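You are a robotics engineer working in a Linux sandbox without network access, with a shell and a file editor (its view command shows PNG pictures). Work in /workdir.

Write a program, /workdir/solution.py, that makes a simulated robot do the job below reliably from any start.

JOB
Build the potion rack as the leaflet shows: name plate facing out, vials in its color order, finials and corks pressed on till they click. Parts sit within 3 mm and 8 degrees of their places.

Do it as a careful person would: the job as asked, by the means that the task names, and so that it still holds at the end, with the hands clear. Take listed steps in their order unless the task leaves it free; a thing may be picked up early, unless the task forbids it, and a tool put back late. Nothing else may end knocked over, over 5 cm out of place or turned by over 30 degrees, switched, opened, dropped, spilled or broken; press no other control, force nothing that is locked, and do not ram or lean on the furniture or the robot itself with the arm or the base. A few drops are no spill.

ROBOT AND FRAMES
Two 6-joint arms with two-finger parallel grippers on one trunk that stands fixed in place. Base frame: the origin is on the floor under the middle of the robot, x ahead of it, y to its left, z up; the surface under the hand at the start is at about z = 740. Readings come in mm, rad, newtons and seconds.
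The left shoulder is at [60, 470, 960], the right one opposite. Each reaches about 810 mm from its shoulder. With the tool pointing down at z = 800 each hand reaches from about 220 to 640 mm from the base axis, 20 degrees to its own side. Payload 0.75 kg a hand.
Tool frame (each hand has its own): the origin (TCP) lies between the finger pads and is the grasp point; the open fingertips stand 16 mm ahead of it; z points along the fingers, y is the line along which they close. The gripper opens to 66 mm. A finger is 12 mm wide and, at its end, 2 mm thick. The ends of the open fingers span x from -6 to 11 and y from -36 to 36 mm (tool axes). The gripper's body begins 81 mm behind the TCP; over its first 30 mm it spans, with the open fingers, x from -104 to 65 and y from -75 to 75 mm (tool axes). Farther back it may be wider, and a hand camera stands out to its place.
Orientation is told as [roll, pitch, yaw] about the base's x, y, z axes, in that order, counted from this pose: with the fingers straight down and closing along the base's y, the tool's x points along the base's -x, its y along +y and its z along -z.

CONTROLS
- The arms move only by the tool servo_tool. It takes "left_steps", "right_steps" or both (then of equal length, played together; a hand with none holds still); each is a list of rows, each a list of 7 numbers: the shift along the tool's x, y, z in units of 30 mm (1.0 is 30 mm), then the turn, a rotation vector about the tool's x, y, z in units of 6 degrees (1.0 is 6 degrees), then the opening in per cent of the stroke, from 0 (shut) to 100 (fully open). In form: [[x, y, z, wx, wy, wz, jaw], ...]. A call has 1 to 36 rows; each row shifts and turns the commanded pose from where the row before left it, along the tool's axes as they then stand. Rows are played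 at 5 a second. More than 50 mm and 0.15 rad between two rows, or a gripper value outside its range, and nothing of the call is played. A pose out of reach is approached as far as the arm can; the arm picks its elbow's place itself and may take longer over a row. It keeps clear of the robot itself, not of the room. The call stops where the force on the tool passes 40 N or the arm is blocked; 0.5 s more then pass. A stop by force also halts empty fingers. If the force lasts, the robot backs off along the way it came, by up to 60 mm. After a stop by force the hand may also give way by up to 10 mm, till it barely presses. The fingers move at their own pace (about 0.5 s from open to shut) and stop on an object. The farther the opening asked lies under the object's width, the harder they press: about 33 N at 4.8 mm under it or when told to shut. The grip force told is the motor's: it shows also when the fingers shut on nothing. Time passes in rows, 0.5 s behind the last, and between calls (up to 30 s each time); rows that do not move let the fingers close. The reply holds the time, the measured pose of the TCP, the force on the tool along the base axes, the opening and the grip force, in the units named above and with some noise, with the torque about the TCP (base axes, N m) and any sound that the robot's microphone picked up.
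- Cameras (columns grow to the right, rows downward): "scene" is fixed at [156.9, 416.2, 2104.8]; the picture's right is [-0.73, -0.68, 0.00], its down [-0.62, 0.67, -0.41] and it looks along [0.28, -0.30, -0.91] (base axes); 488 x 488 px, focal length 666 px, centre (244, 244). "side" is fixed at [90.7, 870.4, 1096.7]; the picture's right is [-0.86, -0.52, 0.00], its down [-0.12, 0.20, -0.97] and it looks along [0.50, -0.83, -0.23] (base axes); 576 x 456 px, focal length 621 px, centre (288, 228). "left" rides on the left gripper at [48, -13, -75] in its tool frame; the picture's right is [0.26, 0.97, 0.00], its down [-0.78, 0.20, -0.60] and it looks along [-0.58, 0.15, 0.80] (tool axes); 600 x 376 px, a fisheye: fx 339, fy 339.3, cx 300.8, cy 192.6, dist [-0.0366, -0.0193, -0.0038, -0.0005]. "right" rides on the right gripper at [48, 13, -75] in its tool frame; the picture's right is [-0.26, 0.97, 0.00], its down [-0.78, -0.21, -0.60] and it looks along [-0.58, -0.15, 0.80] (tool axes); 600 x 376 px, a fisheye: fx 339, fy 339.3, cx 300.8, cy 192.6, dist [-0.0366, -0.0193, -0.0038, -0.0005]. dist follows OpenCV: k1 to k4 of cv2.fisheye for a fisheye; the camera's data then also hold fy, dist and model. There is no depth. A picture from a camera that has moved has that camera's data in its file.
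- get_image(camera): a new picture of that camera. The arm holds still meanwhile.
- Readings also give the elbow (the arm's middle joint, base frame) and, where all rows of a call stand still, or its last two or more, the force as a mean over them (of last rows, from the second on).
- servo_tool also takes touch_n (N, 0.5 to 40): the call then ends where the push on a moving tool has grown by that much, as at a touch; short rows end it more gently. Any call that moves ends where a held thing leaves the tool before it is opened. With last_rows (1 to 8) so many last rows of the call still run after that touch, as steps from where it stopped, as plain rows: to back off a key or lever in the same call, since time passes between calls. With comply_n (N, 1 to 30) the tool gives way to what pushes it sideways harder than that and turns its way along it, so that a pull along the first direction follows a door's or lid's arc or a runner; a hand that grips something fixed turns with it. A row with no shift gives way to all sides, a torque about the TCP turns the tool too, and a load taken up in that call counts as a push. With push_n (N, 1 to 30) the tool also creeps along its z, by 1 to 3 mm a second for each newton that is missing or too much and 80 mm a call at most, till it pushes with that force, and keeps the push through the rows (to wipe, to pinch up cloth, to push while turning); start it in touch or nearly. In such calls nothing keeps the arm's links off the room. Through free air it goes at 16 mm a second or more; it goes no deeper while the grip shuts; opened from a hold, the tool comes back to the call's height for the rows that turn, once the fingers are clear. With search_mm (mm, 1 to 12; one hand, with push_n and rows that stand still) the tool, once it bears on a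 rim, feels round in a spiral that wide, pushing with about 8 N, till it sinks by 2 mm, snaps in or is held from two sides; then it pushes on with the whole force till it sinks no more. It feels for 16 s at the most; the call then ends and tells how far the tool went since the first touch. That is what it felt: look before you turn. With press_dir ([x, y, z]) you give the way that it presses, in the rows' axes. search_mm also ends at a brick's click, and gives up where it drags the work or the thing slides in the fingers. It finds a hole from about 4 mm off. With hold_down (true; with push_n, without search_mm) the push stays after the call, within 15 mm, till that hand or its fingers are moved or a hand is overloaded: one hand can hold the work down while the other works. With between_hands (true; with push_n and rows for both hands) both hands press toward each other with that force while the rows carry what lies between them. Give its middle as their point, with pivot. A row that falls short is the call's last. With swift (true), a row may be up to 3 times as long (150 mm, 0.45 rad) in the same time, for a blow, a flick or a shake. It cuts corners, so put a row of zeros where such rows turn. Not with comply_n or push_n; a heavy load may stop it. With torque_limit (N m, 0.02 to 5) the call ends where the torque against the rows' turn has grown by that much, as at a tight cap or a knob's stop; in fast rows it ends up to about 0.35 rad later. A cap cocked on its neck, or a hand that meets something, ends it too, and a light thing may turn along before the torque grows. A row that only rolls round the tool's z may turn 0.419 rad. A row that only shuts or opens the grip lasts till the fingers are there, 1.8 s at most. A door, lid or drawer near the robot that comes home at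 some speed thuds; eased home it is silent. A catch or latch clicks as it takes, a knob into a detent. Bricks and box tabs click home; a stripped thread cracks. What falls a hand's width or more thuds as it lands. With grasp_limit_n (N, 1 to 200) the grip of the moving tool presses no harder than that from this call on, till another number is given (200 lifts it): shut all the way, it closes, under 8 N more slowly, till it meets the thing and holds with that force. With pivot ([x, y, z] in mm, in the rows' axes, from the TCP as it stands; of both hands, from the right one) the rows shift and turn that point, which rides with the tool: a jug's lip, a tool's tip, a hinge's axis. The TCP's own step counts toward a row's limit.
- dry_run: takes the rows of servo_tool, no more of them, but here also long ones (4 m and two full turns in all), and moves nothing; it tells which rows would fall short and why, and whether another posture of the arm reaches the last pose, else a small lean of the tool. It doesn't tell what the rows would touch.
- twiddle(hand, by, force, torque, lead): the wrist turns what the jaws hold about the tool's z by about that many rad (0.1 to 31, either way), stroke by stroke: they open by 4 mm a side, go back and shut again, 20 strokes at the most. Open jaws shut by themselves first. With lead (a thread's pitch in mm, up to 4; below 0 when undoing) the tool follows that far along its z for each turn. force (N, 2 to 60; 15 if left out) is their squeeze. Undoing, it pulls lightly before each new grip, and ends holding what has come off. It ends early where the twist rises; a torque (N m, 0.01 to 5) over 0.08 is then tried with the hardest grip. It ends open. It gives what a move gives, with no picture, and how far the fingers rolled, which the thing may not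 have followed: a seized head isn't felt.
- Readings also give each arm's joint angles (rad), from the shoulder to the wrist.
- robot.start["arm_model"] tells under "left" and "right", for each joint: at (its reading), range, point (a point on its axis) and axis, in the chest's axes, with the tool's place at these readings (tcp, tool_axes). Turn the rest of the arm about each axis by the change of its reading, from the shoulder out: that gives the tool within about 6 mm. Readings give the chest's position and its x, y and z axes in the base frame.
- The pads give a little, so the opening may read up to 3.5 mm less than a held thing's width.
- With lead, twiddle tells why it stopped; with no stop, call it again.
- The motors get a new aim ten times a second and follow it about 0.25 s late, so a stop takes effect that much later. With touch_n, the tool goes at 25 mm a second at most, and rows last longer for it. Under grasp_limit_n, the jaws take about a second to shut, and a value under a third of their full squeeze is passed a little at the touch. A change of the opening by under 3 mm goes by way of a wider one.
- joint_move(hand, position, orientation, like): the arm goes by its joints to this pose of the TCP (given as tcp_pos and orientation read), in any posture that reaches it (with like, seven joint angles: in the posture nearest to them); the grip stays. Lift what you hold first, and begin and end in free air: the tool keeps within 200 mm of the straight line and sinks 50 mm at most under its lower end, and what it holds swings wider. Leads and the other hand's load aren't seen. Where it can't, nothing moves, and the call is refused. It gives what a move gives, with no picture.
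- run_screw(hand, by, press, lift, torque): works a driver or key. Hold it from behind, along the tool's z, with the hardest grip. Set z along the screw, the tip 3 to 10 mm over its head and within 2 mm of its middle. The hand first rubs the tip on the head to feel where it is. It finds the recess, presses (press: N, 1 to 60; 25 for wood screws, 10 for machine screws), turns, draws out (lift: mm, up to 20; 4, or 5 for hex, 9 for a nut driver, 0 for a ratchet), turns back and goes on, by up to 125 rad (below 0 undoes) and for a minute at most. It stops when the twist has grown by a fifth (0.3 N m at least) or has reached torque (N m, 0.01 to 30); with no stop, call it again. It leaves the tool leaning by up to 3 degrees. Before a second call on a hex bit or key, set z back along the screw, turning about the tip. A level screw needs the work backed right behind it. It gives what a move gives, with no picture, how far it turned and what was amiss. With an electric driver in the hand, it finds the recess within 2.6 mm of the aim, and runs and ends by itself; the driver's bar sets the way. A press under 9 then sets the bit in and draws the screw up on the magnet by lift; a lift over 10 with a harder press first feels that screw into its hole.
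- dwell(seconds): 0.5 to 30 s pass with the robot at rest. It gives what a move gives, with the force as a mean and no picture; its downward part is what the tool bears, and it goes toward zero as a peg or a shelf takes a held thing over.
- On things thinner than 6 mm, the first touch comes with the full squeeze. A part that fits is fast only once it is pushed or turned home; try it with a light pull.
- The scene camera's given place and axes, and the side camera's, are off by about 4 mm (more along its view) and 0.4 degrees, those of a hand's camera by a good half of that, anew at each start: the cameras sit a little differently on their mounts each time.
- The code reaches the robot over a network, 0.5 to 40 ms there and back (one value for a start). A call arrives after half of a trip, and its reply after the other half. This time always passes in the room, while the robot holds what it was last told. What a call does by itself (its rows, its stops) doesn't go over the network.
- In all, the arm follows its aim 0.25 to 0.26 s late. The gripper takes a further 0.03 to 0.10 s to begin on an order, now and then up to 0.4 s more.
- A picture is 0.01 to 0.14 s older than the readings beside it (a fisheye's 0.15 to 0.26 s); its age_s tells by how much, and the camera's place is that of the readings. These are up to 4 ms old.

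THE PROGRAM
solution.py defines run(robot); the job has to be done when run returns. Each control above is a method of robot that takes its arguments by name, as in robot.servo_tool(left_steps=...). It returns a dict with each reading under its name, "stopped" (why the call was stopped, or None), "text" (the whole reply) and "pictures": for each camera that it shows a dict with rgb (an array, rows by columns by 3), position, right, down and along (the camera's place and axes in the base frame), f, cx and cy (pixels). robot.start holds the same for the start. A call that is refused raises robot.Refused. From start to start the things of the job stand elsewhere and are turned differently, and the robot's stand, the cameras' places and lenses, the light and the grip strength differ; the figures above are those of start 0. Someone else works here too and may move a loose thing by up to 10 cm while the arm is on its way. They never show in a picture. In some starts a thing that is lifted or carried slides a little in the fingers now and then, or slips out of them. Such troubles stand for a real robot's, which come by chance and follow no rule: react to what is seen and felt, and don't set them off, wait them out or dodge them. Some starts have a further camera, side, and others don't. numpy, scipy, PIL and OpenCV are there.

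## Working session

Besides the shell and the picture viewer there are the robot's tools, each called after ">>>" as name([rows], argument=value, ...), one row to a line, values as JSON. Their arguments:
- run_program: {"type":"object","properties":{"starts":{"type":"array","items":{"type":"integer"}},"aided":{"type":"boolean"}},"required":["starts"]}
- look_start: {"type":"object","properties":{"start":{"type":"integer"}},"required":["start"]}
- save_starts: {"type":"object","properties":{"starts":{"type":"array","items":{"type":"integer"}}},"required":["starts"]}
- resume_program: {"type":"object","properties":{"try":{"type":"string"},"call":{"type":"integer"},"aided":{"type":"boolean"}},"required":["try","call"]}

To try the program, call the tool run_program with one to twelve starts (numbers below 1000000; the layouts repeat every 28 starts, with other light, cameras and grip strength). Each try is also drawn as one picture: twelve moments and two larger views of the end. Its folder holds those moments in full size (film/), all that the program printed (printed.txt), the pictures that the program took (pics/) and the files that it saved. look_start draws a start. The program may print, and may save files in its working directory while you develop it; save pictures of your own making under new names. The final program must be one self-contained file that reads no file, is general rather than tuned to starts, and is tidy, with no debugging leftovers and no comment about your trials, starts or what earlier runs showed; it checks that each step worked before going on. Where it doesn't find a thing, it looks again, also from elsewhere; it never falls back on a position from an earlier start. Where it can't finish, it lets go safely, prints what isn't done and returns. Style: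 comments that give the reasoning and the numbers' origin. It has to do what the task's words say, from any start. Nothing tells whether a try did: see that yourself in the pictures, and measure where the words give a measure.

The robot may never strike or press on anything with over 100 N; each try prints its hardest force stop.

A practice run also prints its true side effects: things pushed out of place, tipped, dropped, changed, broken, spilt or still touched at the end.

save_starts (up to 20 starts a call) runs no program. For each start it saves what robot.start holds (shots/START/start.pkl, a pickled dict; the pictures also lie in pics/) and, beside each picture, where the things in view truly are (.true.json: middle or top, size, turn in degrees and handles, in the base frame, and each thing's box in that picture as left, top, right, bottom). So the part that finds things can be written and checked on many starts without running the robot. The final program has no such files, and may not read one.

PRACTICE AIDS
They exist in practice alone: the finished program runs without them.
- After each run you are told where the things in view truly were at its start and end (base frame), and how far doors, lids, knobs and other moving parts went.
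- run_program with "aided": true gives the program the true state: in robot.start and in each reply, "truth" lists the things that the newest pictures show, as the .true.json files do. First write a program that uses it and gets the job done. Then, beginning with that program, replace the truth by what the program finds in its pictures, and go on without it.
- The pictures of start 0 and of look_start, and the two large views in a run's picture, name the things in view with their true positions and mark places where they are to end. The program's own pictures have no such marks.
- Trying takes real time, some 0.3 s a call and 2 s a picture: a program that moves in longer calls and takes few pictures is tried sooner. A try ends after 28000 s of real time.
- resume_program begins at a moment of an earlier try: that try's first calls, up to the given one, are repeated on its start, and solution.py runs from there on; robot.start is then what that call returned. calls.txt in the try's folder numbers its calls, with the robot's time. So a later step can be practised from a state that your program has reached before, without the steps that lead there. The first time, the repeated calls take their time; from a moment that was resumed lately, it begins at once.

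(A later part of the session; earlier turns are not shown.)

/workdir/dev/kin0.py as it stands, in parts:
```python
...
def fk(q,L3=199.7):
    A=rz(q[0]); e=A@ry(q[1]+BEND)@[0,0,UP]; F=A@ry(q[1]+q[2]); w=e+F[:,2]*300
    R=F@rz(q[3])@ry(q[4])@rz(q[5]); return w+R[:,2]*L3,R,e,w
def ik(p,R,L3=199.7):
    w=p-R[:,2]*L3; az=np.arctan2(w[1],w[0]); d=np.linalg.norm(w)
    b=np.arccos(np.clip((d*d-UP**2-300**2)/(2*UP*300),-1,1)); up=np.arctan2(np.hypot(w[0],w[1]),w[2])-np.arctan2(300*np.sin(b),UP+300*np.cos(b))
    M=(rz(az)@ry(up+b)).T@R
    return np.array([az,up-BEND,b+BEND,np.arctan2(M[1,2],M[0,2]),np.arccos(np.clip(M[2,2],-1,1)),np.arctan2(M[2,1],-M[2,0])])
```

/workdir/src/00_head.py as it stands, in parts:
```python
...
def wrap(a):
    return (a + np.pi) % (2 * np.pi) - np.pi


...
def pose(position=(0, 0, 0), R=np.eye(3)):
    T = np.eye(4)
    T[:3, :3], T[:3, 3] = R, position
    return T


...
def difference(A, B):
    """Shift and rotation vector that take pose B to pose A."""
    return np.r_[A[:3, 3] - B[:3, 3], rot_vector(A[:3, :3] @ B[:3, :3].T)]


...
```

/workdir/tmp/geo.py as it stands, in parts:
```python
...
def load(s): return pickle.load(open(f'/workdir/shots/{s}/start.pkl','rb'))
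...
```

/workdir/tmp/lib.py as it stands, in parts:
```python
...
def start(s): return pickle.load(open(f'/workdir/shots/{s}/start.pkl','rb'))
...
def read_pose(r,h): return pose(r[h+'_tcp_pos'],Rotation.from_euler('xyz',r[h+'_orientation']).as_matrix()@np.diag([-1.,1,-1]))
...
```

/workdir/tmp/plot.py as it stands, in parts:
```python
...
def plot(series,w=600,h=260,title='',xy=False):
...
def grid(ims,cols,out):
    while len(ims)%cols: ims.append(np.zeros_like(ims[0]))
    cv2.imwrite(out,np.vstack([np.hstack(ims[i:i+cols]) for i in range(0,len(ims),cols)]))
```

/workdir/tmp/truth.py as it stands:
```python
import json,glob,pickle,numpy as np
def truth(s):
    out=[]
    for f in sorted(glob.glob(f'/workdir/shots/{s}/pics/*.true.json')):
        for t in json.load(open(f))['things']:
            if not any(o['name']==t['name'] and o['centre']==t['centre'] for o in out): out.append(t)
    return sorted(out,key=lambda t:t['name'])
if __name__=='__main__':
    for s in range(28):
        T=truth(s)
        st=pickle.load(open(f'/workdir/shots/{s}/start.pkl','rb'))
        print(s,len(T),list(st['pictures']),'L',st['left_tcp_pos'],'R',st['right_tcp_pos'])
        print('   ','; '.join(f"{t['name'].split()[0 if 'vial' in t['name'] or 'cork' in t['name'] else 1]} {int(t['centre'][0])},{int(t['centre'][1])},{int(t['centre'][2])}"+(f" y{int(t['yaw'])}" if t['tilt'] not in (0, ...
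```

```bash
cd /workdir; cat dev/base0.py dev/kin0.py; cat solution.py | tail -80
```

```text
import time, pickle, os
import numpy as np, cv2
from scipy.spatial.transform import Rotation as Rot
FLIP=np.diag([-1.,1,-1])
def pose(r,h):
    return np.array(r[h+'_tcp_pos'],float), Rot.from_euler('xyz',r[h+'_orientation']).as_matrix()@FLIP
def tool_R(yaw,tilt,roll=0):
    return Rot.from_euler('zyz',[roll,-tilt,yaw],degrees=True).as_matrix()@FLIP
LOG=[]
def rec(tag,r,**k):
    LOG.append(dict(tag=tag,r=r,**k)); return r
def rows_between(p0,R0,p1,R1,jaw,step=30.,ang=0.12):
    rv=Rot.from_matrix(R0.T@R1).as_rotvec()
    n=int(max(1,np.ceil(np.linalg.norm(p1-p0)/step),np.ceil(np.linalg.norm(rv)/ang)))
    rows=[];R=R0
    for i in range(n):
        rows.append([*(R.T@(p1-p0)/n/30),*(rv/n/np.radians(6)),jaw]); R=R@Rot.from_rotvec(rv/n).as_matrix()
    return [[float(v) for v in r] for r in rows]
def save():
    pickle.dump(LOG,open('log.pkl','wb'))
SH={'left':np.array([60,470,960.]),'right':np.array([60,-470,960.])}
class Arm:
    def __init__(s,robot,h):
        s.robot=robot;s.h=h;s.r=robot.start;s.p,s.R=pose(s.r,h);s.jaw=100
    def go(s,p,R,jaw=None,hold=0,**k):
        if jaw is not None: s.jaw=jaw
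        p=np.array(p,float)
        rows=rows_between(s.p,s.R,p,R,s.jaw)+[[0,0,0,0,0,0,s.jaw]]*hold
        while rows:
            s.r=s.robot.servo_tool(**{s.h+'_steps':rows[:36]},**k); rows=rows[36:]
            if s.r['stopped']: print('STOP',s.r['stopped'])
        s.p,s.R=p,R
        rec('go',s.r,h=s.h,p=p,R=R)
        return s.r
    def aim(s,p,tilt,dyaw=0,roll=0,**k):
        d=np.array(p)-SH[s.h]
        return s.go(p,tool_R(np.degrees(np.arctan2(d[1],d[0]))+dyaw,tilt,roll),**k)
    def pic(s,cam=None):
        r=s.robot.get_image(camera=cam or s.h); rec('pic',r,h=s.h,cam=cam or s.h,read=s.r,p=s.p,R=s.R); return r
import numpy as np
from scipy.spatial.transform import Rotation as Rot
def rz(a): c,s=np.cos(a),np.sin(a); return np.array([[c,-s,0],[s,c,0],[0,0,1.]])
def ry(a): c,s=np.cos(a),np.sin(a); return np.array([[c,0,s],[0,1,0],[-s,0,c]])
UP=np.hypot(300,60); BEND=np.arctan2(60,300)
# q: azimuth, shoulder, elbow, roll, pitch, roll ; frame z along link
def fk(q,L3=199.7):
    A=rz(q[0]); e=A@ry(q[1]+BEND)@[0,0,UP]; F=A@ry(q[1]+q[2]); w=e+F[:,2]*300
    R=F@rz(q[3])@ry(q[4])@rz(q[5]); return w+R[:,2]*L3,R,e,w
def ik(p,R,L3=199.7):
    w=p-R[:,2]*L3; az=np.arctan2(w[1],w[0]); d=np.linalg.norm(w)
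    b=np.arccos(np.clip((d*d-UP**2-300**2)/(2*UP*300),-1,1)); up=np.arctan2(np.hypot(w[0],w[1]),w[2])-np.arctan2(300*np.sin(b),UP+300*np.cos(b))
    M=(rz(az)@ry(up+b)).T@R
    return np.array([az,up-BEND,b+BEND,np.arctan2(M[1,2],M[0,2]),np.arccos(np.clip(M[2,2],-1,1)),np.arctan2(M[2,1],-M[2,0])])
import time, pickle, os
import numpy as np, cv2
from scipy.spatial.transform import Rotation as Rot
FLIP=np.diag([-1.,1,-1])
def pose(r,h):
    return np.array(r[h+'_tcp_pos'],float), Rot.from_euler('xyz',r[h+'_orientation']).as_matrix()@FLIP
def tool_R(yaw,tilt,roll=0):
    return Rot.from_euler('zyz',[roll,-tilt,yaw],degrees=True).as_matrix()@FLIP
LOG=[]
def rec(tag,r,**k):
    LOG.append(dict(tag=tag,r=r,**k)); return r
def rows_between(p0,R0,p1,R1,jaw,step=30.,ang=0.12):
    rv=Rot.from_matrix(R0.T@R1).as_rotvec()
    n=int(max(1,np.ceil(np.linalg.norm(p1-p0)/step),np.ceil(np.linalg.norm(rv)/ang)))
    rows=[];R=R0
    for i in range(n):
        rows.append([*(R.T@(p1-p0)/n/30),*(rv/n/np.radians(6)),jaw]); R=R@Rot.from_rotvec(rv/n).as_matrix()
    return [[float(v) for v in r] for r in rows]
def save():
    pickle.dump(LOG,open('log.pkl','wb'))
SH={'left':np.array([60,470,960.]),'right':np.array([60,-470,960.])}
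class Arm:
    def __init__(s,robot,h):
        s.robot=robot;s.h=h;s.r=robot.start;s.p,s.R=pose(s.r,h);s.jaw=100
    def go(s,p,R,jaw=None,hold=0,**k):
        if jaw is not None: s.jaw=jaw
        p=np.array(p,float)
        rows=rows_between(s.p,s.R,p,R,s.jaw)+[[0,0,0,0,0,0,s.jaw]]*hold
        while rows:
            s.r=s.robot.servo_tool(**{s.h+'_steps':rows[:36]},**k); rows=rows[36:]
            if s.r['stopped']: print('STOP',s.r['stopped'])
        s.p,s.R=p,R
        rec('go',s.r,h=s.h,p=p,R=R)
        return s.r
    def aim(s,p,tilt,dyaw=0,roll=0,**k):
        d=np.array(p)-SH[s.h]
        return s.go(p,tool_R(np.degrees(np.arctan2(d[1],d[0]))+dyaw,tilt,roll),**k)
    def pic(s,cam=None):
        r=s.robot.get_image(camera=cam or s.h); rec('pic',r,h=s.h,cam=cam or s.h,read=s.r,p=s.p,R=s.R); return r
import numpy as np
from scipy.spatial.transform import Rotation as Rot
def rz(a): c,s=np.cos(a),np.sin(a); return np.array([[c,-s,0],[s,c,0],[0,0,1.]])
def ry(a): c,s=np.cos(a),np.sin(a); return np.array([[c,0,s],[0,1,0],[-s,0,c]])
UP=np.hypot(300,60); BEND=np.arctan2(60,300)
# q: azimuth, shoulder, elbow, roll, pitch, roll ; frame z along link
def fk(q,L3=199.7):
    A=rz(q[0]); e=A@ry(q[1]+BEND)@[0,0,UP]; F=A@ry(q[1]+q[2]); w=e+F[:,2]*300
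    R=F@rz(q[3])@ry(q[4])@rz(q[5]); return w+R[:,2]*L3,R,e,w
def ik(p,R,L3=199.7):
    w=p-R[:,2]*L3; az=np.arctan2(w[1],w[0]); d=np.linalg.norm(w)
    b=np.arccos(np.clip((d*d-UP**2-300**2)/(2*UP*300),-1,1)); up=np.arctan2(np.hypot(w[0],w[1]),w[2])-np.arctan2(300*np.sin(b),UP+300*np.cos(b))
    M=(rz(az)@ry(up+b)).T@R
    return np.array([az,up-BEND,b+BEND,np.arctan2(M[1,2],M[0,2]),np.arccos(np.clip(M[2,2],-1,1)),np.arctan2(M[2,1],-M[2,0])])
def run(robot):
    L=Arm(robot,'left');R=Arm(robot,'right')
    L.aim([300,420,1000],0)
    def jgo(A,q,hold=0):
        p,Rm,_,_=fk(q); A.go(p+SH[A.h],Rm,hold=hold); LOG[-1]['q']=q.copy()
    for A,tgt,tilt in((R,[530,-40,880],25),(R,[380,-250,870],0)):
        A.aim(tgt,tilt,hold=2); q=ik(A.p-SH[A.h],A.R); s=np.radians([.5,1,1,1,1,1])
        for step,n in((.1,26),(-.1,34),(.4,10),(-.4,10),(3,1),(-3,1),(6,1),(-6,1)):
            for i in range(n):
                q=q+s*step*[1,1,-1,1,1,1]; jgo(A,q)
        r=robot.dwell(seconds=3); rec('go',r,h=A.h,p=A.p,R=A.R,q=q)
    r=robot.joint_move(hand='right',position=[400,-200,950],orientation=[0,-.3,.6]); print(r['text'][:900])
    save()
```

```bash
cd /workdir; python3 tmp/truth.py | cut -c1-420; cat tmp/t3.py tmp/fing.py tmp/ba.py tmp/plot.py tmp/geo.py
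```

```text
0 16 ['scene', 'right', 'left', 'side'] L [344.3, 73.3, 963.5] R [368.0, -196.1, 1026.4]
    finial 663,-292,766; finial 445,20,766; blue 738,368,784; cork 336,-182,752 T180; cork 561,-294,763; cork 419,-330,752; cork 341,-47,752; cork 562,-195,763; green 425,255,795; plate 620,-170,771 y-90; purple 587,270,795; rail 650,60,765 y-90; red 349,191,784; post 352,252,773; post 357,133,773; yellow 519,406,784
1 16 ['scene', 'right', 'left', 'side'] L [321.7, 145.8, 1005.7] R [333.0, -116.2, 999.6]
    finial 317,-114,766; finial 626,-153,752 y95 T90; blue 326,424,784; cork 296,-278,763; cork 329,26,763; cork 611,-179,752; cork 236,-157,752 T180; cork 464,-344,752; green 479,261,795; plate 520,-170,771 y-90; purple 316,190,795; rail 550,60,765 y-90; red 332,278,795; post 425,396,773; post 611,355,773; yellow 252,221,784
2 16 ['scene', 'right', 'left', 'side'] L [336.0, 107.2, 1032.7] R [316.5, -157.1, 1023.4]
    finial 340,-167,766; finial 613,-243,766; blue 291,-30,784; cork 350,14,763; cork 702,-283,752; cork 657,-224,752; cork 514,-361,752; cork 658,-317,752; green 415,352,784; plate 570,-220,771 y-90; purple 475,237,795; rail 600,10,765 y-90; red 696,237,784; post 365,-126,784; post 517,162,784; yellow 547,332,792 y53 T24
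3 16 ['scene', 'right', 'left', 'side'] L [321.2, 145.7, 1032.8] R [384.8, -159.4, 985.1]
    finial 282,-52,766; finial 625,-233,755; blue 252,58,784; cork 584,-136,763; cork 575,-293,763; cork 269,-315,752; cork 280,-154,763; cork 400,-311,752; green 292,210,795; plate 520,-170,771 y-90; purple 563,269,795; rail 550,60,765 y-90; red 248,118,784; post 321,375,773; post 604,344,773; yellow 500,172,795
4 16 ['scene', 'right', 'left', 'side'] L [335.6, 108.1, 1021.8] R [360.3, -209.5, 1002.6]
    finial 607,-212,766; finial 338,-118,766; blue 311,370,784; cork 387,-62,763; cork 440,-144,763; cork 552,-77,763; cork 395,-177,763; cork 600,-122,763; green 476,206,795; plate 570,-170,771 y-90; purple 297,291,784; rail 600,60,765 y-90; red 541,237,795; post 361,-24,784; post 699,314,773; yellow 415,215,795
5 16 ['scene', 'right', 'left', 'side'] L [342.2, 83.4, 1006.8] R [355.0, -219.2, 990.6]
    finial 433,-29,766; finial 420,-214,766; blue 498,321,753 y-2 T90; cork 487,-430,752; cork 342,-117,752; cork 378,-276,763; cork 569,-443,752; cork 600,-190,763; green 559,315,753 y2 T90; plate 620,-270,771 y-90; purple 395,309,784; rail 650,-40,765 y-90; red 638,145,795; post 367,-49,773; post 345,127,773; yellow 361,207,784
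6 16 ['scene', 'right', 'left', 'side'] L [336.0, 106.4, 1037.6] R [362.4, -206.8, 1047.6]
    finial 527,-315,766; finial 670,-276,766; blue 401,188,795; cork 338,-77,752; cork 336,-161,752; cork 749,-371,752; cork 557,-416,752; cork 584,-274,763; green 466,298,784; plate 620,-270,771 y-90; purple 436,-99,795; rail 650,-40,765 y-90; red 665,153,795; post 385,44,784; post 344,167,773; yellow 425,82,795
7 16 ['scene', 'right', 'left', 'side'] L [272.6, 95.6, 1064.2] R [350.3, -227.2, 997.6]
    finial 339,-105,766; finial 659,-155,755; blue 690,202,777 y-65 T50; cork 349,88,763; cork 403,-313,752; cork 626,-206,763; cork 507,-220,763; cork 575,-290,763; green 392,362,795; plate 570,-170,771 y-90; purple 605,240,795; rail 600,60,765 y-90; red 687,315,784; post 401,185,784; post 303,182,773; yellow 455,411,784
8 16 ['scene', 'right', 'left', 'side'] L [287.7, 14.8, 1037.0] R [373.0, -281.3, 1080.4]
    finial 317,-388,755; finial 429,-332,766; blue 688,260,784; cork 500,-385,752 T180; cork 327,-336,763; cork 428,-381,752; cork 313,-72,752; cork 359,-139,763; green 609,180,795; plate 570,-220,771 y-90; purple 299,243,784; rail 600,10,765 y-90; red 556,233,795; post 337,202,784; post 393,46,784; yellow 382,-20,795
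9 16 ['scene', 'right', 'left', 'side'] L [331.5, 121.5, 1014.2] R [319.0, -151.8, 1035.3]
    finial 621,-250,752 y-95 T90; finial 357,-319,755; blue 508,280,795; cork 407,-334,752 T180; cork 245,-213,752; cork 608,-175,750 y-156 T67; cork 468,-147,763; cork 554,-136,763; green 629,272,784; plate 520,-170,771 y-90; purple 258,211,784; rail 550,60,765 y-90; red 565,234,795; post 307,393,773; post 315,239,784; yellow 456,399,784
10 16 ['scene', 'right', 'left', 'side'] L [377.3, 178.1, 988.7] R [372.5, -186.1, 1015.7]
    finial 474,-214,766; finial 448,-328,755; blue 308,301,784; cork 512,-166,763; cork 350,-170,763; cork 348,-110,763; cork 376,-51,763; cork 682,-112,752 T180; green 676,342,784; plate 570,-170,771 y-90; purple 380,27,795; rail 600,60,765 y-90; red 331,134,795; post 313,188,773; post 319,239,773; yellow 330,60,795
11 16 ['scene', 'right', 'left', 'side'] L [347.1, 59.5, 963.5] R [433.8, -327.7, 1034.7]
    finial 601,-270,766; finial 529,-274,766; blue 452,186,795; cork 402,-171,763; cork 312,-204,752; cork 314,-372,752; cork 401,-235,763; cork 507,-455,752; green 434,279,784; plate 570,-270,771 y-90; purple 619,167,795; rail 600,-40,765 y-90; red 435,319,784; post 359,147,784; post 543,-51,784; yellow 303,-66,784
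12 16 ['scene', 'right', 'left', 'side'] L [380.5, 169.6, 964.3] R [388.1, -150.4, 964.2]
    finial 347,-86,766; finial 333,-366,752 y-2 T90; blue 487,245,795; cork 606,-151,752; cork 425,-212,763; cork 266,-142,752 y113 T4; cork 342,-38,763; cork 353,-143,763; green 572,253,795; plate 520,-170,771 y-90; purple 301,387,784; rail 550,60,765 y-90; red 622,354,784; post 288,9,784; post 343,142,784; yellow 334,91,795
13 16 ['scene', 'right', 'left', 'side'] L [336.1, 107.1, 1029.9] R [345.6, -234.2, 1048.2]
    finial 347,-136,766; finial 349,-245,766; blue 535,199,795; cork 322,-386,752; cork 371,-371,752; cork 422,-374,752; cork 341,-178,763; cork 543,-93,763; green 356,45,795; plate 570,-220,771 y-90; purple 331,238,795; rail 600,10,765 y-90; red 314,339,784; post 291,186,773; post 466,232,784; yellow 364,1,795
14 16 ['scene', 'right', 'left', 'side'] L [349.9, 35.0, 990.7] R [395.5, -352.1, 1072.1]
    finial 492,-342,766; finial 657,-337,755; blue 544,58,795; cork 444,-198,763; cork 315,-118,752 y-104 T3; cork 296,-204,752; cork 519,-385,752; cork 306,-296,752; green 366,82,795; plate 570,-220,771 y-90; purple 373,201,795; rail 600,10,765 y-90; red 471,347,784; post 539,110,784; post 304,-9,773; yellow 603,221,795
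15 16 ['scene', 'right', 'left', 'side'] L [343.2, 77.6, 963.6] R [367.8, -196.4, 1000.0]
    finial 431,-232,766; finial 370,-49,766; blue 515,340,784; cork 300,-294,752; cork 383,-108,763; cork 534,-263,763; cork 685,-292,752 T180; cork 382,-174,763; green 542,134,795; plate 570,-220,771 y-90; purple 474,155,795; rail 600,10,765 y-90; red 396,55,795; post 376,203,784; post 289,150,773; yellow 400,351,784
16 16 ['scene', 'right', 'left', 'side'] L [283.9, 50.9, 1051.5] R [333.7, -300.3, 1042.3]
    finial 388,-401,755; finial 348,-78,766; blue 297,241,784; cork 360,-187,763; cork 395,-73,763; cork 553,-117,763; cork 687,-317,752; cork 626,-218,763; green 355,140,795; plate 570,-220,771 y-90; purple 517,220,795; rail 600,10,765 y-90; red 689,104,757 y98 T85; post 691,261,750 y-93 T90; post 384,-16,784; yellow 357,217,795
17 16 ['scene', 'right', 'left', 'side'] L [340.0, 92.6, 1031.9] R [422.1, -342.9, 994.4]
    finial 352,-126,755; finial 347,-422,755; blue 357,34,784; cork 348,-73,752; cork 387,-293,763; cork 431,-209,763; cork 420,-138,763; cork 530,-414,752; green 573,155,795; plate 620,-270,771 y-90; purple 410,160,795; rail 650,-40,765 y-90; red 720,248,784; post 626,158,784; post 451,281,773; yellow 686,168,795
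18 16 ['scene', 'right', 'left', 'side'] L [332.2, 119.5, 1022.3] R [320.7, -147.0, 1042.8]
    finial 312,-235,755; finial 332,35,766; blue 356,334,784; cork 429,-332,763; cork 481,-182,763; cork 531,-226,763; cork 392,-373,752; cork 369,-164,763; green 442,349,784; plate 570,-220,771 y-90; purple 386,33,795; rail 600,10,765 y-90; red 335,196,795; post 368,-53,784; post 382,131,784; yellow 592,332,792 y-66 T21
19 16 ['scene', 'right', 'left', 'side'] L [361.7, 208.6, 1048.1] R [278.9, -70.5, 1063.2]
    finial 576,-130,766; finial 282,-60,766; blue 409,216,795; cork 332,-309,750 y-66 T64; cork 410,-156,763; cork 614,-241,752; cork 339,-180,763; cork 621,70,750 y89 T90; green 526,265,795; plate 520,-170,771 y-90; purple 556,382,792 y12 T21; rail 550,60,765 y-90; red 317,251,795; post 292,379,773; post 348,412,750 y-2 T90; yellow 325,-17,795
20 16 ['scene', 'right', 'left', 'side'] L [339.2, 96.7, 1021.7] R [371.1, -190.8, 1016.3]
    finial 289,-67,755; finial 338,-171,766; blue 526,411,753 y-173 T90; cork 349,-112,763; cork 620,-287,763; cork 657,-105,752; cork 469,-343,752; cork 695,-222,752; green 531,254,795; plate 570,-170,771 y-90; purple 473,413,784; rail 600,60,765 y-90; red 364,245,795; post 688,145,753 y-99 T82; post 304,117,773; yellow 374,397,784
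21 16 ['scene', 'right', 'left', 'side'] L [321.1, 722.5, 1060.0] R [320.1, -148.7, 1036.9]
    finial 344,-310,755; finial 294,-12,755; blue 537,267,795; cork 474,-137,763; cork 401,53,763; cork 359,-54,763; cork 331,-240,763; cork 671,-114,750 y-86 T90; green 605,325,798; plate 570,-170,771 y-90; purple 358,271,795; rail 600,60,765 y-90; red 590,268,795; post 488,327,787; post 663,252,773; yellow 360,77,795
22 16 ['scene', 'right', 'left', 'side'] L [282.3, 59.9, 1042.7] R [363.1, -205.2, 1052.5]
    finial 299,-295,755; finial 621,-264,766; blue 366,162,795; cork 430,-187,763; cork 388,-386,752; cork 364,-344,763; cork 390,-119,763; cork 543,-108,763; green 558,221,795; plate 570,-220,771 y-90; purple 297,211,784; rail 600,10,765 y-90; red 489,359,784; post 300,71,773; post 681,235,773; yellow 367,229,795
23 16 ['scene', 'right', 'left', 'side'] L [335.0, 109.8, 991.3] R [412.4, -286.2, 1042.2]
    finial 409,-258,766; finial 380,-70,766; blue 427,167,795; cork 329,-232,763; cork 531,-340,763; cork 304,-343,752; cork 612,-211,763; cork 608,-269,763; green 616,220,795; plate 570,-220,771 y-90; purple 411,349,784; rail 600,10,765 y-90; red 332,344,784; post 311,169,773; post 563,205,784; yellow 301,98,784
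24 16 ['scene', 'right', 'left', 'side'] L [334.7, 112.1, 1042.5] R [309.6, -170.1, 1074.2]
    finial 293,73,755; finial 517,-344,766; blue 395,-42,795; cork 635,-168,763; cork 315,-165,752 y-15 T4; cork 676,-303,752; cork 314,-361,752; cork 446,-203,763; green 684,230,784; plate 570,-220,771 y-90; purple 306,346,784; rail 600,10,765 y-90; red 383,53,795; post 316,249,773; post 619,228,784; yellow 365,310,795
25 16 ['scene', 'right', 'left', 'side'] L [331.7, 121.5, 1048.7] R [406.5, -279.9, 1001.7]
    finial 368,-135,766; finial 335,-76,766; blue 383,-29,795; cork 681,-339,752; cork 401,-393,752; cork 545,-149,763; cork 657,-190,752; cork 626,-277,763; green 505,231,795; plate 570,-220,771 y-90; purple 338,45,795; rail 600,10,765 y-90; red 297,257,784; post 328,198,784; post 447,366,773; yellow 288,360,753 y3 T90
26 16 ['scene', 'right', 'left', 'side'] L [385.7, 157.4, 964.5] R [309.2, -170.5, 1050.9]
    finial 367,-93,766; finial 570,-338,766; blue 388,19,795; cork 333,-168,763; cork 428,-264,763; cork 378,-133,763; cork 637,-205,763; cork 542,-200,763; green 528,206,795; plate 570,-220,771 y-90; purple 513,364,753 y-180 T90; rail 600,10,765 y-90; red 399,335,784; post 300,88,773; post 653,285,773; yellow 341,202,795
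27 16 ['scene', 'right', 'left', 'side'] L [332.1, 119.1, 1051.9] R [394.9, -276.2, 1061.5]
    finial 460,-256,766; finial 382,-83,766; blue 644,282,795; cork 307,-228,752; cork 548,-142,763; cork 544,-55,763; cork 349,-371,750 y-175 T90; cork 625,-278,763; green 389,341,784; plate 570,-220,771 y-90; purple 326,331,784; rail 600,10,765 y-90; red 363,33,795; post 354,-16,784; post 361,187,784; yellow 291,15,784
import sys,time; sys.path[:0]=['dev','tmp']
from track0 import *; from kin0 import *; from base0 import pose,SH
from scipy.optimize import least_squares
np.set_printoptions(precision=2,suppress=True,linewidth=200)
out=pickle.load(open('tmp/loc004.pkl','rb')); d,V=pickle.load(open('tmp/ba.pkl','rb')); O=np.array([530,35,0.])
E=[e for i,(e,v,_) in enumerate(out) if i not in(20,37)]
for h in('left','right'):
    data=[]
    for k,(e,v) in enumerate(zip(E,V)):
        if e['h']!=h or k==13: continue
        p,R=pose(e['read'],h); Rc=v.R0@R; tc=R.T@(v.pos0+O-p)
        j=np.array(e['read'][h+'_joint angles'])[[0,1,3,4,5,6]]; 
        if h=='left': j*=[-1,1,1,-1,1,-1]
        qc=ik(e['p']-SH[h],e['R'])
        _,i=locate(v,d,np.diag([6.**2]*3+[.02**2]*3),coarse=False)
        data.append((j,Rc,tc,v,np.clip((qc-j)/.004,-1,1),i['H'],R,p))
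    print(h,'fk check',np.abs([fk(j)[0]+SH[h]-p for j,*_,p in data]).max(0))
    def res(x,raw=False):
        r=[]
        for j,Rc,tc,v,sg,H,R0,p0 in data:
            _,_,e,w=fk(j); p=fk(j)[0]; u=np.array([np.cos(j[0]),np.sin(j[0]),0])
            g=np.array([0,(p@u+w@u+e@u)/1500,((p-e)@u+(w-e)@u)/700,0,(p-w)@u/200,0])
            pn,Rn,_,_=fk(j); p,R,_,_=fk(j+x[:6]*.01+x[15:21]*g*.01+x[21:27]*sg*.01)
            R=R@Rn.T@R0; p=p-pn+p0
            pc=p+x[6:9]+R@(tc+x[9:12])-O; Rcam=Rc@Rot.from_rotvec(x[12:15]*.01).as_matrix()@R.T
            dd=np.r_[pc-v.pos,Rot.from_matrix(Rcam.T@v.R).as_rotvec()]
            if raw: r.append(np.r_[dd[:3]+np.cross(dd[3:],-R@tc),np.degrees(dd[3:])])
            else: r.append(np.linalg.cholesky(np.linalg.inv(np.linalg.inv(H)*4+np.diag([.3**2]*3+[.002**2]*3))).T@dd)
        return np.array(r) if raw else np.r_[np.ravel(r),x/sig]
    for name,sig in(('off+shift',np.r_[[5]*6,[20]*3,[2]*3,[.4]*3,[1e-3]*12]),('+tool',np.r_[[5]*6,[20]*3,[20]*3,[4]*3,[1e-3]*12]),('+sag',np.r_[[5]*6,[20]*3,[2]*3,[.4]*3,[2]*6,[1e-3]*6]),('+back',np.r_[[5]*6,[20]*3,[2]*3,[.4]*3,[2]*6,[1]*6])):
        s=least_squares(res,np.zeros(27),loss='soft_l1'); r=res(s.x,True); x=s.x
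        print(name,round(s.cost,1),'rms',r.std(0),'\n  off',x[:6]*.573,'base',x[6:9],'tool',x[9:12],x[12:15]*.573,'sag',x[15:21]*.573,'back',x[21:]*.573)
exec(open('/workdir/tmp/lib.py').read())
V=[]
for s in range(0,28,2):
    st=start(s)
    for h in('left','right'):
        v=View(st['pictures'][h]); V.append([v.moved(inverse(read_pose(st,h))),st[h+'_width']])
log=pickle.load(open('runs/004_start0/log.pkl','rb'))
for e in [e for e in log if e['tag']=='pic' and e['cam']=='left'][-3:]:
    V.append([View(e['r']['pictures']['left']).moved(inverse(read_pose(e['read'],'left'))),e['read']['left_width']])
FLOOR=(170,160,140)
def setp(x): FINGER.update(tip=(x[0],x[1]),tip_thick=x[2],root=(x[3],x[4]),root_thick=x[5],root_gap=x[7]); global GAP; GAP=x[6]
x=np.array([-.6,8.4,2,-21,24,24,0.,3])
C=spread(2.,.005)
for it in range(8):
    setp(x); A=np.eye(8)*.02; b=np.zeros(8); F=[]
    for v,w in V:
        setp(x); f=Fit([v],[fingers(w+GAP)],[],v.eye,C*1); F.append(f)
        # numeric: effect of each parameter on fitted pose & residual
        def samples(x): setp(x); t=fingers(w+GAP); return t,np.vstack([s.corners for s in t.shapes[::2]])
        t,c0=samples(x); sl,m,bias,px=probe(v,[t.at(f.M)],[],v.eye,8)
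        S=np.vstack([s.samples for s in t.shapes]); P=apply(f.M,S[:,:3]); idx=norm(v.project(P)[None]-px[:,None]).argmin(1); P0=S[idx,:3]
        off=np.arange(-8,8.1,.5); j=(np.minimum(m,1.5)*np.exp(-.5*(off/5)**2)).argmax(1); gap=off[j]-bias; wt=(m[np.arange(len(m)),j]>.3)/(1+(gap/max(1,4-it*.6))**2)**2
        Jd=[]
        for k in range(8):
            t2,c1=samples(x+np.eye(8)[k]*.01); d=np.zeros_like(P0)
            for side in(0,1):
                cc=c0[8*side:8*side+8]; dc=(c1-c0)[8*side:8*side+8]/.01; sel=(P0[:,1]>0)==bool(side)
                a=(P0[sel,2]-cc[0,2])/(cc[4,2]-cc[0,2]); L=cc[None,:4]*(1-a[:,None,None])+cc[None,4:]*a[:,None,None]; DL=dc[None,:4]*(1-a[:,None,None])+dc[None,4:]*a[:,None,None]
                u=((P0[sel,0]-L[:,0,0])/(L[:,1,0]-L[:,0,0]))[:,None]; vv=((P0[sel,1]-L[:,0,1])/(L[:,3,1]-L[:,0,1]))[:,None]
                d[sel]=(DL[:,0]*(1-u)+DL[:,1]*u)*(1-vv)+(DL[:,3]*(1-u)+DL[:,2]*u)*vv
            Jd.append((sl[:,:3]*d).sum(1))
        G=np.c_[sl,np.array(Jd).T]; H=G.T@(wt[:,None]*G); g=G.T@(wt*gap); Ci=np.linalg.inv(C)*4; Hi=np.linalg.inv(H[:6,:6]+Ci)
        A+=H[6:,6:]-H[6:,:6]@Hi@H[:6,6:]; b+=g[6:]-H[6:,:6]@Hi@(g[:6]-Ci@f.step)
    x=x+np.linalg.solve(A,b); print(x,np.mean([f.share for f in F]),np.mean([f.step[:3] for f in F],0),np.std([f.step[:3] for f in F],0))
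print(np.array([f.step for f in F])[[0,1,-3,-2,-1]])
grid([draw(V[k][0],[F[k]],1,gamma=.6) for k in(0,3,-2,-3)],2,'tmp/a.png')
import sys,time; sys.path[:0]=['dev','tmp']
import track0
from track0 import *
from truth import truth
out=pickle.load(open('tmp/loc004.pkl','rb'))
V=[v for i,(e,v,_) in enumerate(out) if i not in(20,37)]
for s in range(0,28,2):
    st=pickle.load(open(f'shots/{s}/start.pkl','rb')); r=[t for t in truth(s) if t['name']=='rack rail'][0]['centre']
    v=View(st['pictures']['side'],np.array([r[0]-120,r[1]-25,0.])); v,i=locate(v,D,np.diag([6.**2]*3+[.008**2]*3)); V.append(v)
d=dict(D); keys=[k for k in D if k!='mz']
for it in range(9):
    C=np.diag([6.**2]*3+[.02**2]*3); A=np.eye(len(keys)+1)*.01; b=np.zeros(len(keys)+1); X0=edges(d)[0]
    dX=[(edges({**d,k:d[k]+.01})[0]-X0)/.01 for k in keys]; fr=[]
    for j,v in enumerate(V):
        v,i=locate(v,d,C,coarse=it in(2,)); V[j]=v
        p=probe(v,d,8,finger_mask(v)); s,ok=peaks(p,[3,3,3,2,2,1.5,1.5,1.5,1.5][it]); J=jac(v,p)
        Jd=np.stack([((v.project(p['X']+.01*x[p['idx']])-p['uv'])*p['n']).sum(1)/.01 for x in dX],1)
        w=ok/(1+(s/[2,2,2,1.5,1,1,1,1,1][it])**2)**2; F=np.hstack([J,Jd,np.sign(p['lum'])[:,None]]); H=F.T@(w[:,None]*F); g=F.T@(w*s); Hi=np.linalg.inv(H[:6,:6]+np.linalg.inv(C)*.1)
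        A+=H[6:,6:]-H[6:,:6]@Hi@H[:6,6:]; b+=g[6:]-H[6:,:6]@Hi@g[:6]; fr.append((i['frac'],i['rms']))
    x=np.linalg.solve(A,b)
    for k,dx in zip(keys,x): d[k]+=dx*1.2
    print(it,np.mean(fr,0),x[-1])
print({k:round(float(v),2) for k,v in d.items()})
pickle.dump((d,V),open('tmp/ba.pkl','wb'))
ims=[draw(*locate(V[j],d,C,coarse=False),sc=1.5) for j in (2,9,29,34)]
cv2.imwrite('tmp/a.png',np.vstack([np.hstack(ims[:2]),np.hstack(ims[2:])]))
import numpy as np, cv2
def plot(series,w=600,h=260,title='',xy=False):
    im=np.full((h,w,3),255,np.uint8); cols=[(200,0,0),(0,0,220),(0,150,0),(150,0,150),(0,150,200),(0,0,0)]
    S=[(np.array(s[0],float),np.array(s[1],float)) if xy else (np.arange(len(s)),np.array(s,float)) for s in series]
    x0,x1=min(s[0].min() for s in S),max(s[0].max() for s in S); y0,y1=min(s[1].min() for s in S),max(s[1].max() for s in S)
    f=lambda x,y:(int(50+(x-x0)/(x1-x0+1e-9)*(w-60)),int(h-20-(y-y0)/(y1-y0+1e-9)*(h-40)))
    for y in np.linspace(y0,y1,5): cv2.line(im,f(x0,y),f(x1,y),(220,220,220)); cv2.putText(im,f'{y:.2f}',(0,f(x0,y)[1]),0,.4,(0,0,0))
    for x in np.linspace(x0,x1,5): cv2.putText(im,f'{x:.2f}',(f(x,y0)[0]-20,h-4),0,.4,(0,0,0))
    for (x,y),c in zip(S,cols*5):
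        P=np.array([f(a,b) for a,b in zip(x,y)])
        if not xy: cv2.polylines(im,[P],False,c)
        for p in P: cv2.circle(im,tuple(map(int,p)),1+xy,c,-1)
    cv2.putText(im,title,(60,14),0,.5,(0,0,0)); return im
def grid(ims,cols,out):
    while len(ims)%cols: ims.append(np.zeros_like(ims[0]))
    cv2.imwrite(out,np.vstack([np.hstack(ims[i:i+cols]) for i in range(0,len(ims),cols)]))
import numpy as np, cv2, pickle
def load(s): return pickle.load(open(f'/workdir/shots/{s}/start.pkl','rb'))
def proj(p,X):
    X=np.asarray(X,float); R=np.array([p['right'],p['down'],p['along']]); c=(X-np.array(p['position']))@R.T
    if p.get('model')=='fisheye':
        r=np.hypot(c[...,0],c[...,1]); th=np.arctan2(r,c[...,2]); k=p['dist']
        td=th*(1+k[0]*th**2+k[1]*th**4+k[2]*th**6+k[3]*th**8); s=td/np.maximum(r,1e-9)
        return np.stack([p['f']*c[...,0]*s+p['cx'],p['fy']*c[...,1]*s+p['cy']],-1)
    return np.stack([p['f']*c[...,0]/c[...,2]+p['cx'],p['f']*c[...,1]/c[...,2]+p['cy']],-1)
def ortho(p,z,x0,x1,y0,y1,res):
    xs=np.arange(x1,x0,-res); ys=np.arange(y1,y0,-res)
    X,Y=np.meshgrid(xs,ys,indexing='ij'); uv=proj(p,np.stack([X,Y,np.full_like(X,z)],-1)).astype(np.float32)
    return cv2.remap(p['rgb'],uv[...,0]-0.5,uv[...,1]-0.5,cv2.INTER_CUBIC)
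```

View /workdir/start0/pics/000_scene.png

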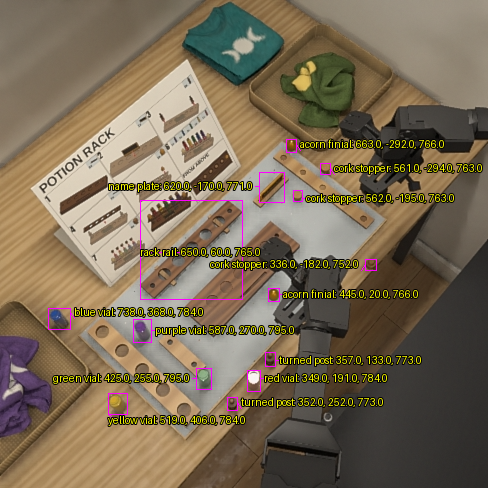

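View /workdir/start0/pics/000_left.png

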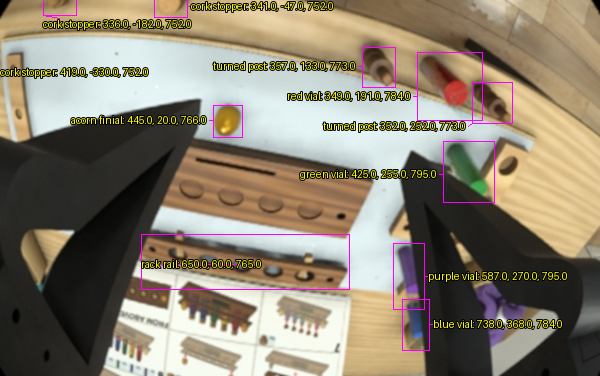

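View /workdir/start0/pics/000_side.png

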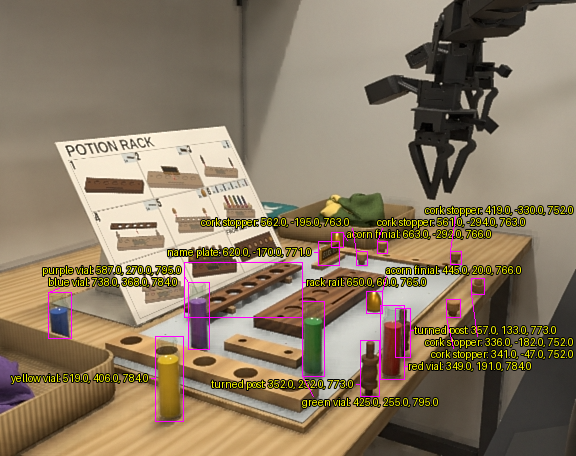

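```bash
cd /workdir; export OMP_NUM_THREADS=1; cat > tmp/t6.py <<'E'
exec(open('/workdir/tmp/lib.py').read())
st=start(0); print(json.dumps(st['arm_model']['left'])[:1500]); print([k for k in st]); print({k:v for k,v in st['pictures']['left'].items() if k!='rgb'})
print([ (j['at'],j['range']) for j in st['arm_model']['right']['joints']] if 'joints' in st['arm_model']['right'] else '')
log=pickle.load(open('runs/004_start0/log.pkl','rb'))
for cam in('left','right'):
  print(cam,[tuple(np.median(a[(a[:,2]>a[:,0]*.98)&(a[:,1]>120)],0).astype(int).tolist()) for a in [e['r']['pictures'][cam]['rgb'].reshape(-1,3).astype(float) for e in log if e['tag']=='pic' and e['cam']==cam] if ((a[:,2]>a[:,0]*.98)&(a[:,1]>120)).sum()>1000])
print([e for e in log if e['tag']=='go'][3]['r']['text'])
E
python3 tmp/t6.py
```

```text
{"at": [0.94876, 0.48922, 0.0, 1.19381, 0.00035, 1.47655, 0.94387], "range": [[-3.05433, 3.05433], [-1.81514, 1.22173], [0.0, 0.0], [0.03491, 3.10669], [-3.05433, 3.05433], [-1.8326, 2.19911], [-3.05433, 3.05433]], "point": [[60.0, 470.0, -48.0], [60.0, 470.0, 0.0], [60.0, 470.0, 0.0], [172.8, 312.7, 236.8], [288.6, 151.2, 214.4], [346.5, 70.4, 203.2], [345.3, 71.9, 98.5]], "axis": [[0.0, 0.0, -1.0], [0.8127, 0.5827, 0.0], [0.0, 0.0, 0.0], [0.8127, 0.5827, 0.0], [-0.579, 0.8076, 0.112], [0.8127, 0.5827, -0.0004], [0.0108, -0.0144, 0.9998]], "slides": [false, false, false, false, false, false, false], "tcp": [344.4, 73.3, 3.5], "tool_axes": [[-0.9999, 0.004, 0.0101], [0.0041, 0.9999, 0.0144], [-0.0101, 0.0144, -0.9998]]}
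['stopped', 'text', 't', 'left_tcp_pos', 'left_orientation', 'left_ft_force', 'left_moment', 'left_width', 'left_finger_force', 'left_joint angles', 'left_elbow', 'right_tcp_pos', 'right_orientation', 'right_ft_force', 'right_moment', 'right_width', 'right_finger_force', 'right_joint angles', 'right_elbow', 'chest position', 'chest axes', 'pictures', 'arm_model']
{'position': array([ 297.4,   61. , 1039.3]), 'right': array([-0.25,  0.97,  0.02]), 'down': array([0.78, 0.19, 0.59]), 'along': array([ 0.57,  0.16, -0.81]), 'f': 339.0, 'cx': 300.8, 'cy': 192.6, 'fy': 339.3, 'dist': array([-0.04, -0.02, -0.  , -0.  ]), 'model': 'fisheye', 'age_s': 0.173}

left [(194, 206, 206), (179, 192, 191), (193, 206, 206), (196, 209, 208), (190, 203, 203), (196, 209, 209), (188, 201, 201), (181, 193, 193), (205, 218, 218), (175, 187, 187), (174, 186, 186), (186, 199, 199), (187, 199, 197), (184, 196, 195), (189, 201, 201), (201, 213, 212), (190, 202, 201), (196, 209, 208), (213, 227, 226), (186, 198, 198), (205, 218, 217), (180, 190, 189)]
right [(169, 172, 167), (190, 194, 189), (170, 174, 169), (176, 180, 174), (187, 191, 185), (189, 193, 187), (177, 180, 176), (195, 198, 193), (171, 174, 169), (167, 170, 165), (166, 169, 164), (200, 204, 198), (181, 185, 179), (163, 166, 161), (189, 192, 187), (181, 184, 179), (163, 167, 162), (167, 171, 166), (183, 187, 182), (188, 192, 186), (181, 185, 180), (183, 187, 182), (176, 179, 174)]
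t: 8.3
left_tcp_pos: [398.9, 60.0, 961.7]
left_orientation: [-0.005, 0.002, -0.005]
left_ft_force: [-5.7, 7.3, -2.1]
left_mean force: [-5.41, 6.34, -2.12]
left_moment: [-0.12, -0.09, -0.02]
left_width: 66.0
left_finger_force: 0.2
left_joint angles: [0.878, 0.661, 0.0, 0.904, 0.005, 1.573, 0.873]
left_elbow: [207.1, 293.4, 1162.3]
right_tcp_pos: [299.6, -417.6, 997.5]
right_orientation: [0.005, 0.003, 0.204]
right_ft_force: [3.1, 0.8, 0.4]
right_mean force: [3.17, 1.02, 1.18]
right_moment: [-0.04, 0.09, -0.01]
right_width: 66.2
right_finger_force: 0.1
right_joint angles: [0.211, -0.351, 0.0, 2.138, 0.005, 1.356, 0.005]
right_elbow: [13.4, -479.1, 1262.5]
left joints allow a turn about the tool's z of: [3.84, -2.094]
chest position: [-0.0, -0.1, 960.1]
chest axes: [[1.0, 0.0, 0.0], [0.0, 1.0, 0.0], [0.0, 0.0, 1.0]]
```

```bash
cd /workdir; export OMP_NUM_THREADS=1; cat > tmp/t7.py <<'E'
exec(open('/workdir/tmp/lib.py').read())
sys.path.append('dev'); from kin0 import fk,ik
SH={'left':np.array([60,470,960.]),'right':np.array([60,-470,960.])}
ims=[]
for run in('004_start0','005_start3'):
  log=pickle.load(open(f'runs/{run}/log.pkl','rb'))
  D=[];last={}
  for e in log:
    if e['tag']!='go': continue
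    h=e['h']; T=read_pose(e['r'],h); q=ik(T[:3,3]-SH[h],T[:3,:3]); qc=ik(e['p']-SH[h],e['R'])
    if h in last:
        p,_,el,w=fk(q); u=np.array([np.cos(q[0]),np.sin(q[0]),0])
        D.append((h=='left',wrap(q-last[h]),wrap(qc-q),[0,w@u,(w-el)@u,0,(p-w)@u,0],q))
    last[h]=q
  for j in range(6):
    S=[]
    for left in(0,1):
      for sg in(-1,1):
        d=[(x[3][j] if j in(1,2,4) else x[3][1],np.degrees(x[2][j])) for x in D if x[0]==left and x[1][j]*sg>.003 and x[4][4]>.2]
        if d: S.append(list(zip(*d)))
    ims.append(plot(S,400,200,f'{run} j{j+1}',xy=True))
grid(ims,3,'tmp/a.png')
E
python3 tmp/t7.py
```

```text
(no output)
```

View /workdir/tmp/a.png

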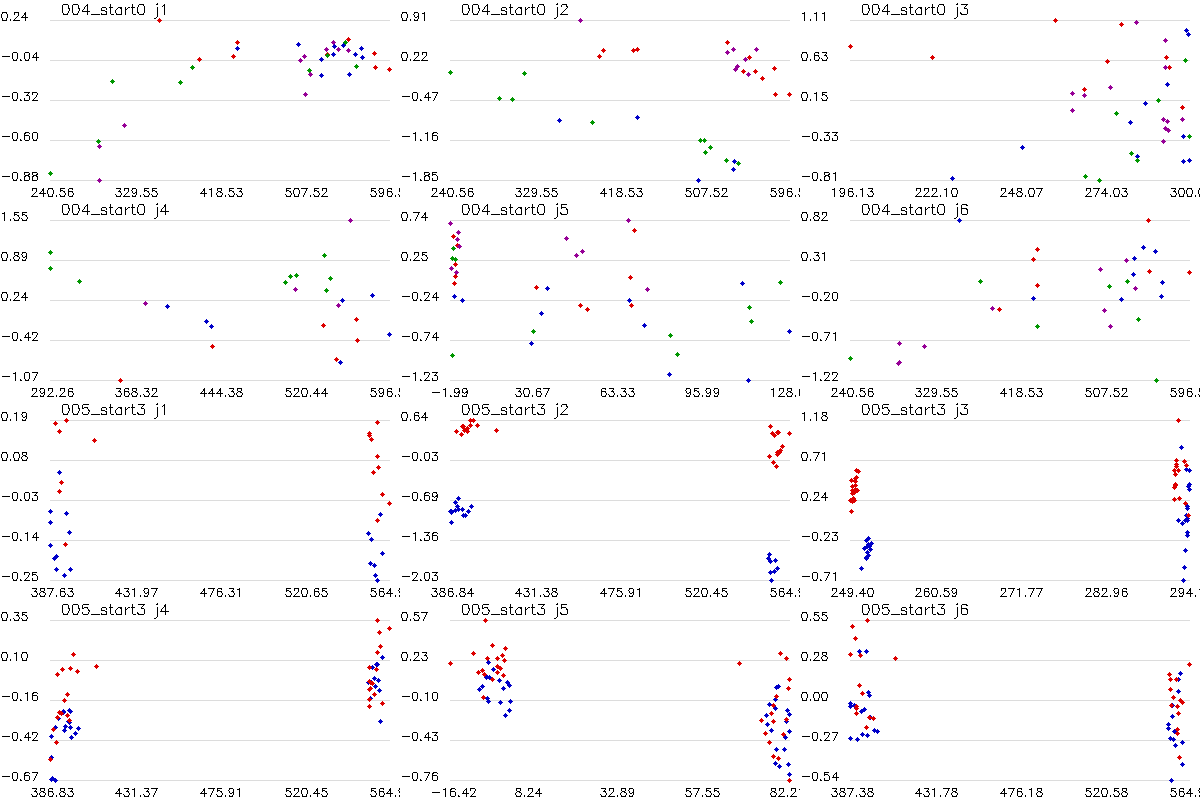

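```bash
cd /workdir; export OMP_NUM_THREADS=1; cat > tmp/t8.py <<'E'
exec(open('/workdir/tmp/lib.py').read())
sys.path.append('dev'); from kin0 import fk,ik
SH={'left':np.array([60,470,960.]),'right':np.array([60,-470,960.])}
def jac(q):
    p,R,_,_=fk(q); return np.array([difference(pose(*fk(q+1e-5*e)[:2]),pose(p,R))/1e-5 for e in np.eye(6)]).T
ims=[]
for run in('004_start0','005_start3'):
  log=pickle.load(open(f'runs/{run}/log.pkl','rb'))
  D=[]
  for e in log:
    if e['tag']!='go': continue
    h=e['h']; T=read_pose(e['r'],h); q=ik(T[:3,3]-SH[h],T[:3,:3]); qc=ik(e['p']-SH[h],e['R'])
    p,_,el,w=fk(q); u=np.array([np.cos(q[0]),np.sin(q[0]),0])
    tau=jac(q).T@np.r_[np.array(e['r'].get(h+'_mean force',e['r'][h+'_ft_force']))/1000,e['r'][h+'_moment']]
    if q[4]>.2: D.append((h=='left',tau,np.degrees(wrap(qc-q)),w@u))
  for j in range(6):
    S=[list(zip(*d)) for d in [[(x[1][j],x[2][j]) for x in D if x[0]==left and (x[3]>480)==far] for left in(0,1) for far in(0,1)] if d]
    ims.append(plot(S,400,200,f'{run} j{j+1}',xy=True))
    print(run,j,[(np.polyfit(*s,1).round(2).tolist(),round(float(np.std(np.polyval(np.polyfit(*s,1),s[0])-s[1])),2)) for s in S])
grid(ims,3,'tmp/a.png')
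E
python3 tmp/t8.py
```

```text
004_start0 0 [([0.88, -0.06], 0.11), ([0.06, -0.02], 0.07), ([-0.46, -0.49], 0.3), ([-0.4, 0.0], 0.11)]
004_start0 1 [([-0.02, -0.03], 0.5), ([0.12, -0.53], 0.8), ([0.95, -0.29], 0.42), ([0.16, -0.52], 0.78)]
004_start0 2 [([-0.28, -0.03], 0.35), ([-0.14, 0.44], 0.45), ([-0.22, -0.4], 0.19), ([-0.14, 0.07], 0.5)]
004_start0 3 [([-1.83, -0.24], 0.35), ([-1.05, -0.19], 0.32), ([-10.33, 0.63], 0.31), ([-0.35, 0.55], 0.36)]
004_start0 4 [([0.04, 0.17], 0.34), ([-0.04, -0.38], 0.39), ([0.0, 0.37], 0.13), ([-0.17, -0.1], 0.5)]
004_start0 5 [([14.55, 0.17], 0.25), ([4.69, 0.08], 0.24), ([6.77, -0.64], 0.35), ([2.37, -0.24], 0.38)]
005_start3 0 [([-0.05, -0.06], 0.13), ([-0.04, -0.0], 0.17), ([-0.04, -0.0], 0.0)]
005_start3 1 [([0.1, -0.19], 0.61), ([0.2, -0.59], 0.88), ([1.28, -0.23], 0.0)]
005_start3 2 [([-0.26, -0.03], 0.15), ([-0.2, 0.28], 0.31), ([-0.05, 0.07], 0.0)]
005_start3 3 [([-1.37, -0.25], 0.18), ([-0.54, -0.04], 0.19), ([4.29, 0.21], 0.0)]
005_start3 4 [([0.16, 0.11], 0.19), ([0.08, -0.3], 0.31), ([-0.16, 0.11], 0.0)]
005_start3 5 [([-2.9, 0.07], 0.18), ([-5.69, -0.06], 0.24), ([5.64, 0.11], 0.0)]/workdir/tmp/t8.py:19: RankWarning: Polyfit may be poorly conditioned
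  print(run,j,[(np.polyfit(*s,1).round(2).tolist(),round(float(np.std(np.polyval(np.polyfit(*s,1),s[0])-s[1])),2)) for s in S])
/workdir/tmp/t8.py:19: RankWarning: Polyfit may be poorly conditioned
  print(run,j,[(np.polyfit(*s,1).round(2).tolist(),round(float(np.std(np.polyval(np.polyfit(*s,1),s[0])-s[1])),2)) for s in S])
/workdir/tmp/t8.py:19: RankWarning: Polyfit may be poorly conditioned
  print(run,j,[(np.polyfit(*s,1).round(2).tolist(),round(float(np.std(np.polyval(np.polyfit(*s,1),s[0])-s[1])),2)) for s in S])
/workdir/tmp/t8.py:19: RankWarning: Polyfit may be poorly conditioned
  print(run,j,[(np.polyfit(*s,1).round(2).tolist(),round(float(np.std(np.polyval(np.polyfit(*s,1),s[0])-s[1])),2)) for s in S])
/workdir/tmp/t8.py:19: RankWarning: Polyfit may be poorly conditioned
  print(run,j,[(np.polyfit(*s,1).round(2).tolist(),round(float(np.std(np.polyval(np.polyfit(*s,1),s[0])-s[1])),2)) for s in S])
/workdir/tmp/t8.py:19: RankWarning: Polyfit may be poorly conditioned
  print(run,j,[(np.polyfit(*s,1).round(2).tolist(),round(float(np.std(np.polyval(np.polyfit(*s,1),s[0])-s[1])),2)) for s in S])
/workdir/tmp/t8.py:19: RankWarning: Polyfit may be poorly conditioned
  print(run,j,[(np.polyfit(*s,1).round(2).tolist(),round(float(np.std(np.polyval(np.polyfit(*s,1),s[0])-s[1])),2)) for s in S])
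/workdir/tmp/t8.py:19: RankWarning: Polyfit may be poorly conditioned
  print(run,j,[(np.polyfit(*s,1).round(2).tolist(),round(float(np.std(np.polyval(np.polyfit(*s,1),s[0])-s[1])),2)) for s in S])
/workdir/tmp/t8.py:19: RankWarning: Polyfit may be poorly conditioned
  print(run,j,[(np.polyfit(*s,1).round(2).tolist(),round(float(np.std(np.polyval(np.polyfit(*s,1),s[0])-s[1])),2)) for s in S])
/workdir/tmp/t8.py:19: RankWarning: Polyfit may be poorly conditioned
  print(run,j,[(np.polyfit(*s,1).round(2).tolist(),round(float(np.std(np.polyval(np.polyfit(*s,1),s[0])-s[1])),2)) for s in S])
/workdir/tmp/t8.py:19: RankWarning: Polyfit may be poorly conditioned
  print(run,j,[(np.polyfit(*s,1).round(2).tolist(),round(float(np.std(np.polyval(np.polyfit(*s,1),s[0])-s[1])),2)) for s in S])
/workdir/tmp/t8.py:19: RankWarning: Polyfit may be poorly conditioned
  print(run,j,[(np.polyfit(*s,1).round(2).tolist(),round(float(np.std(np.polyval(np.polyfit(*s,1),s[0])-s[1])),2)) for s in S])
```

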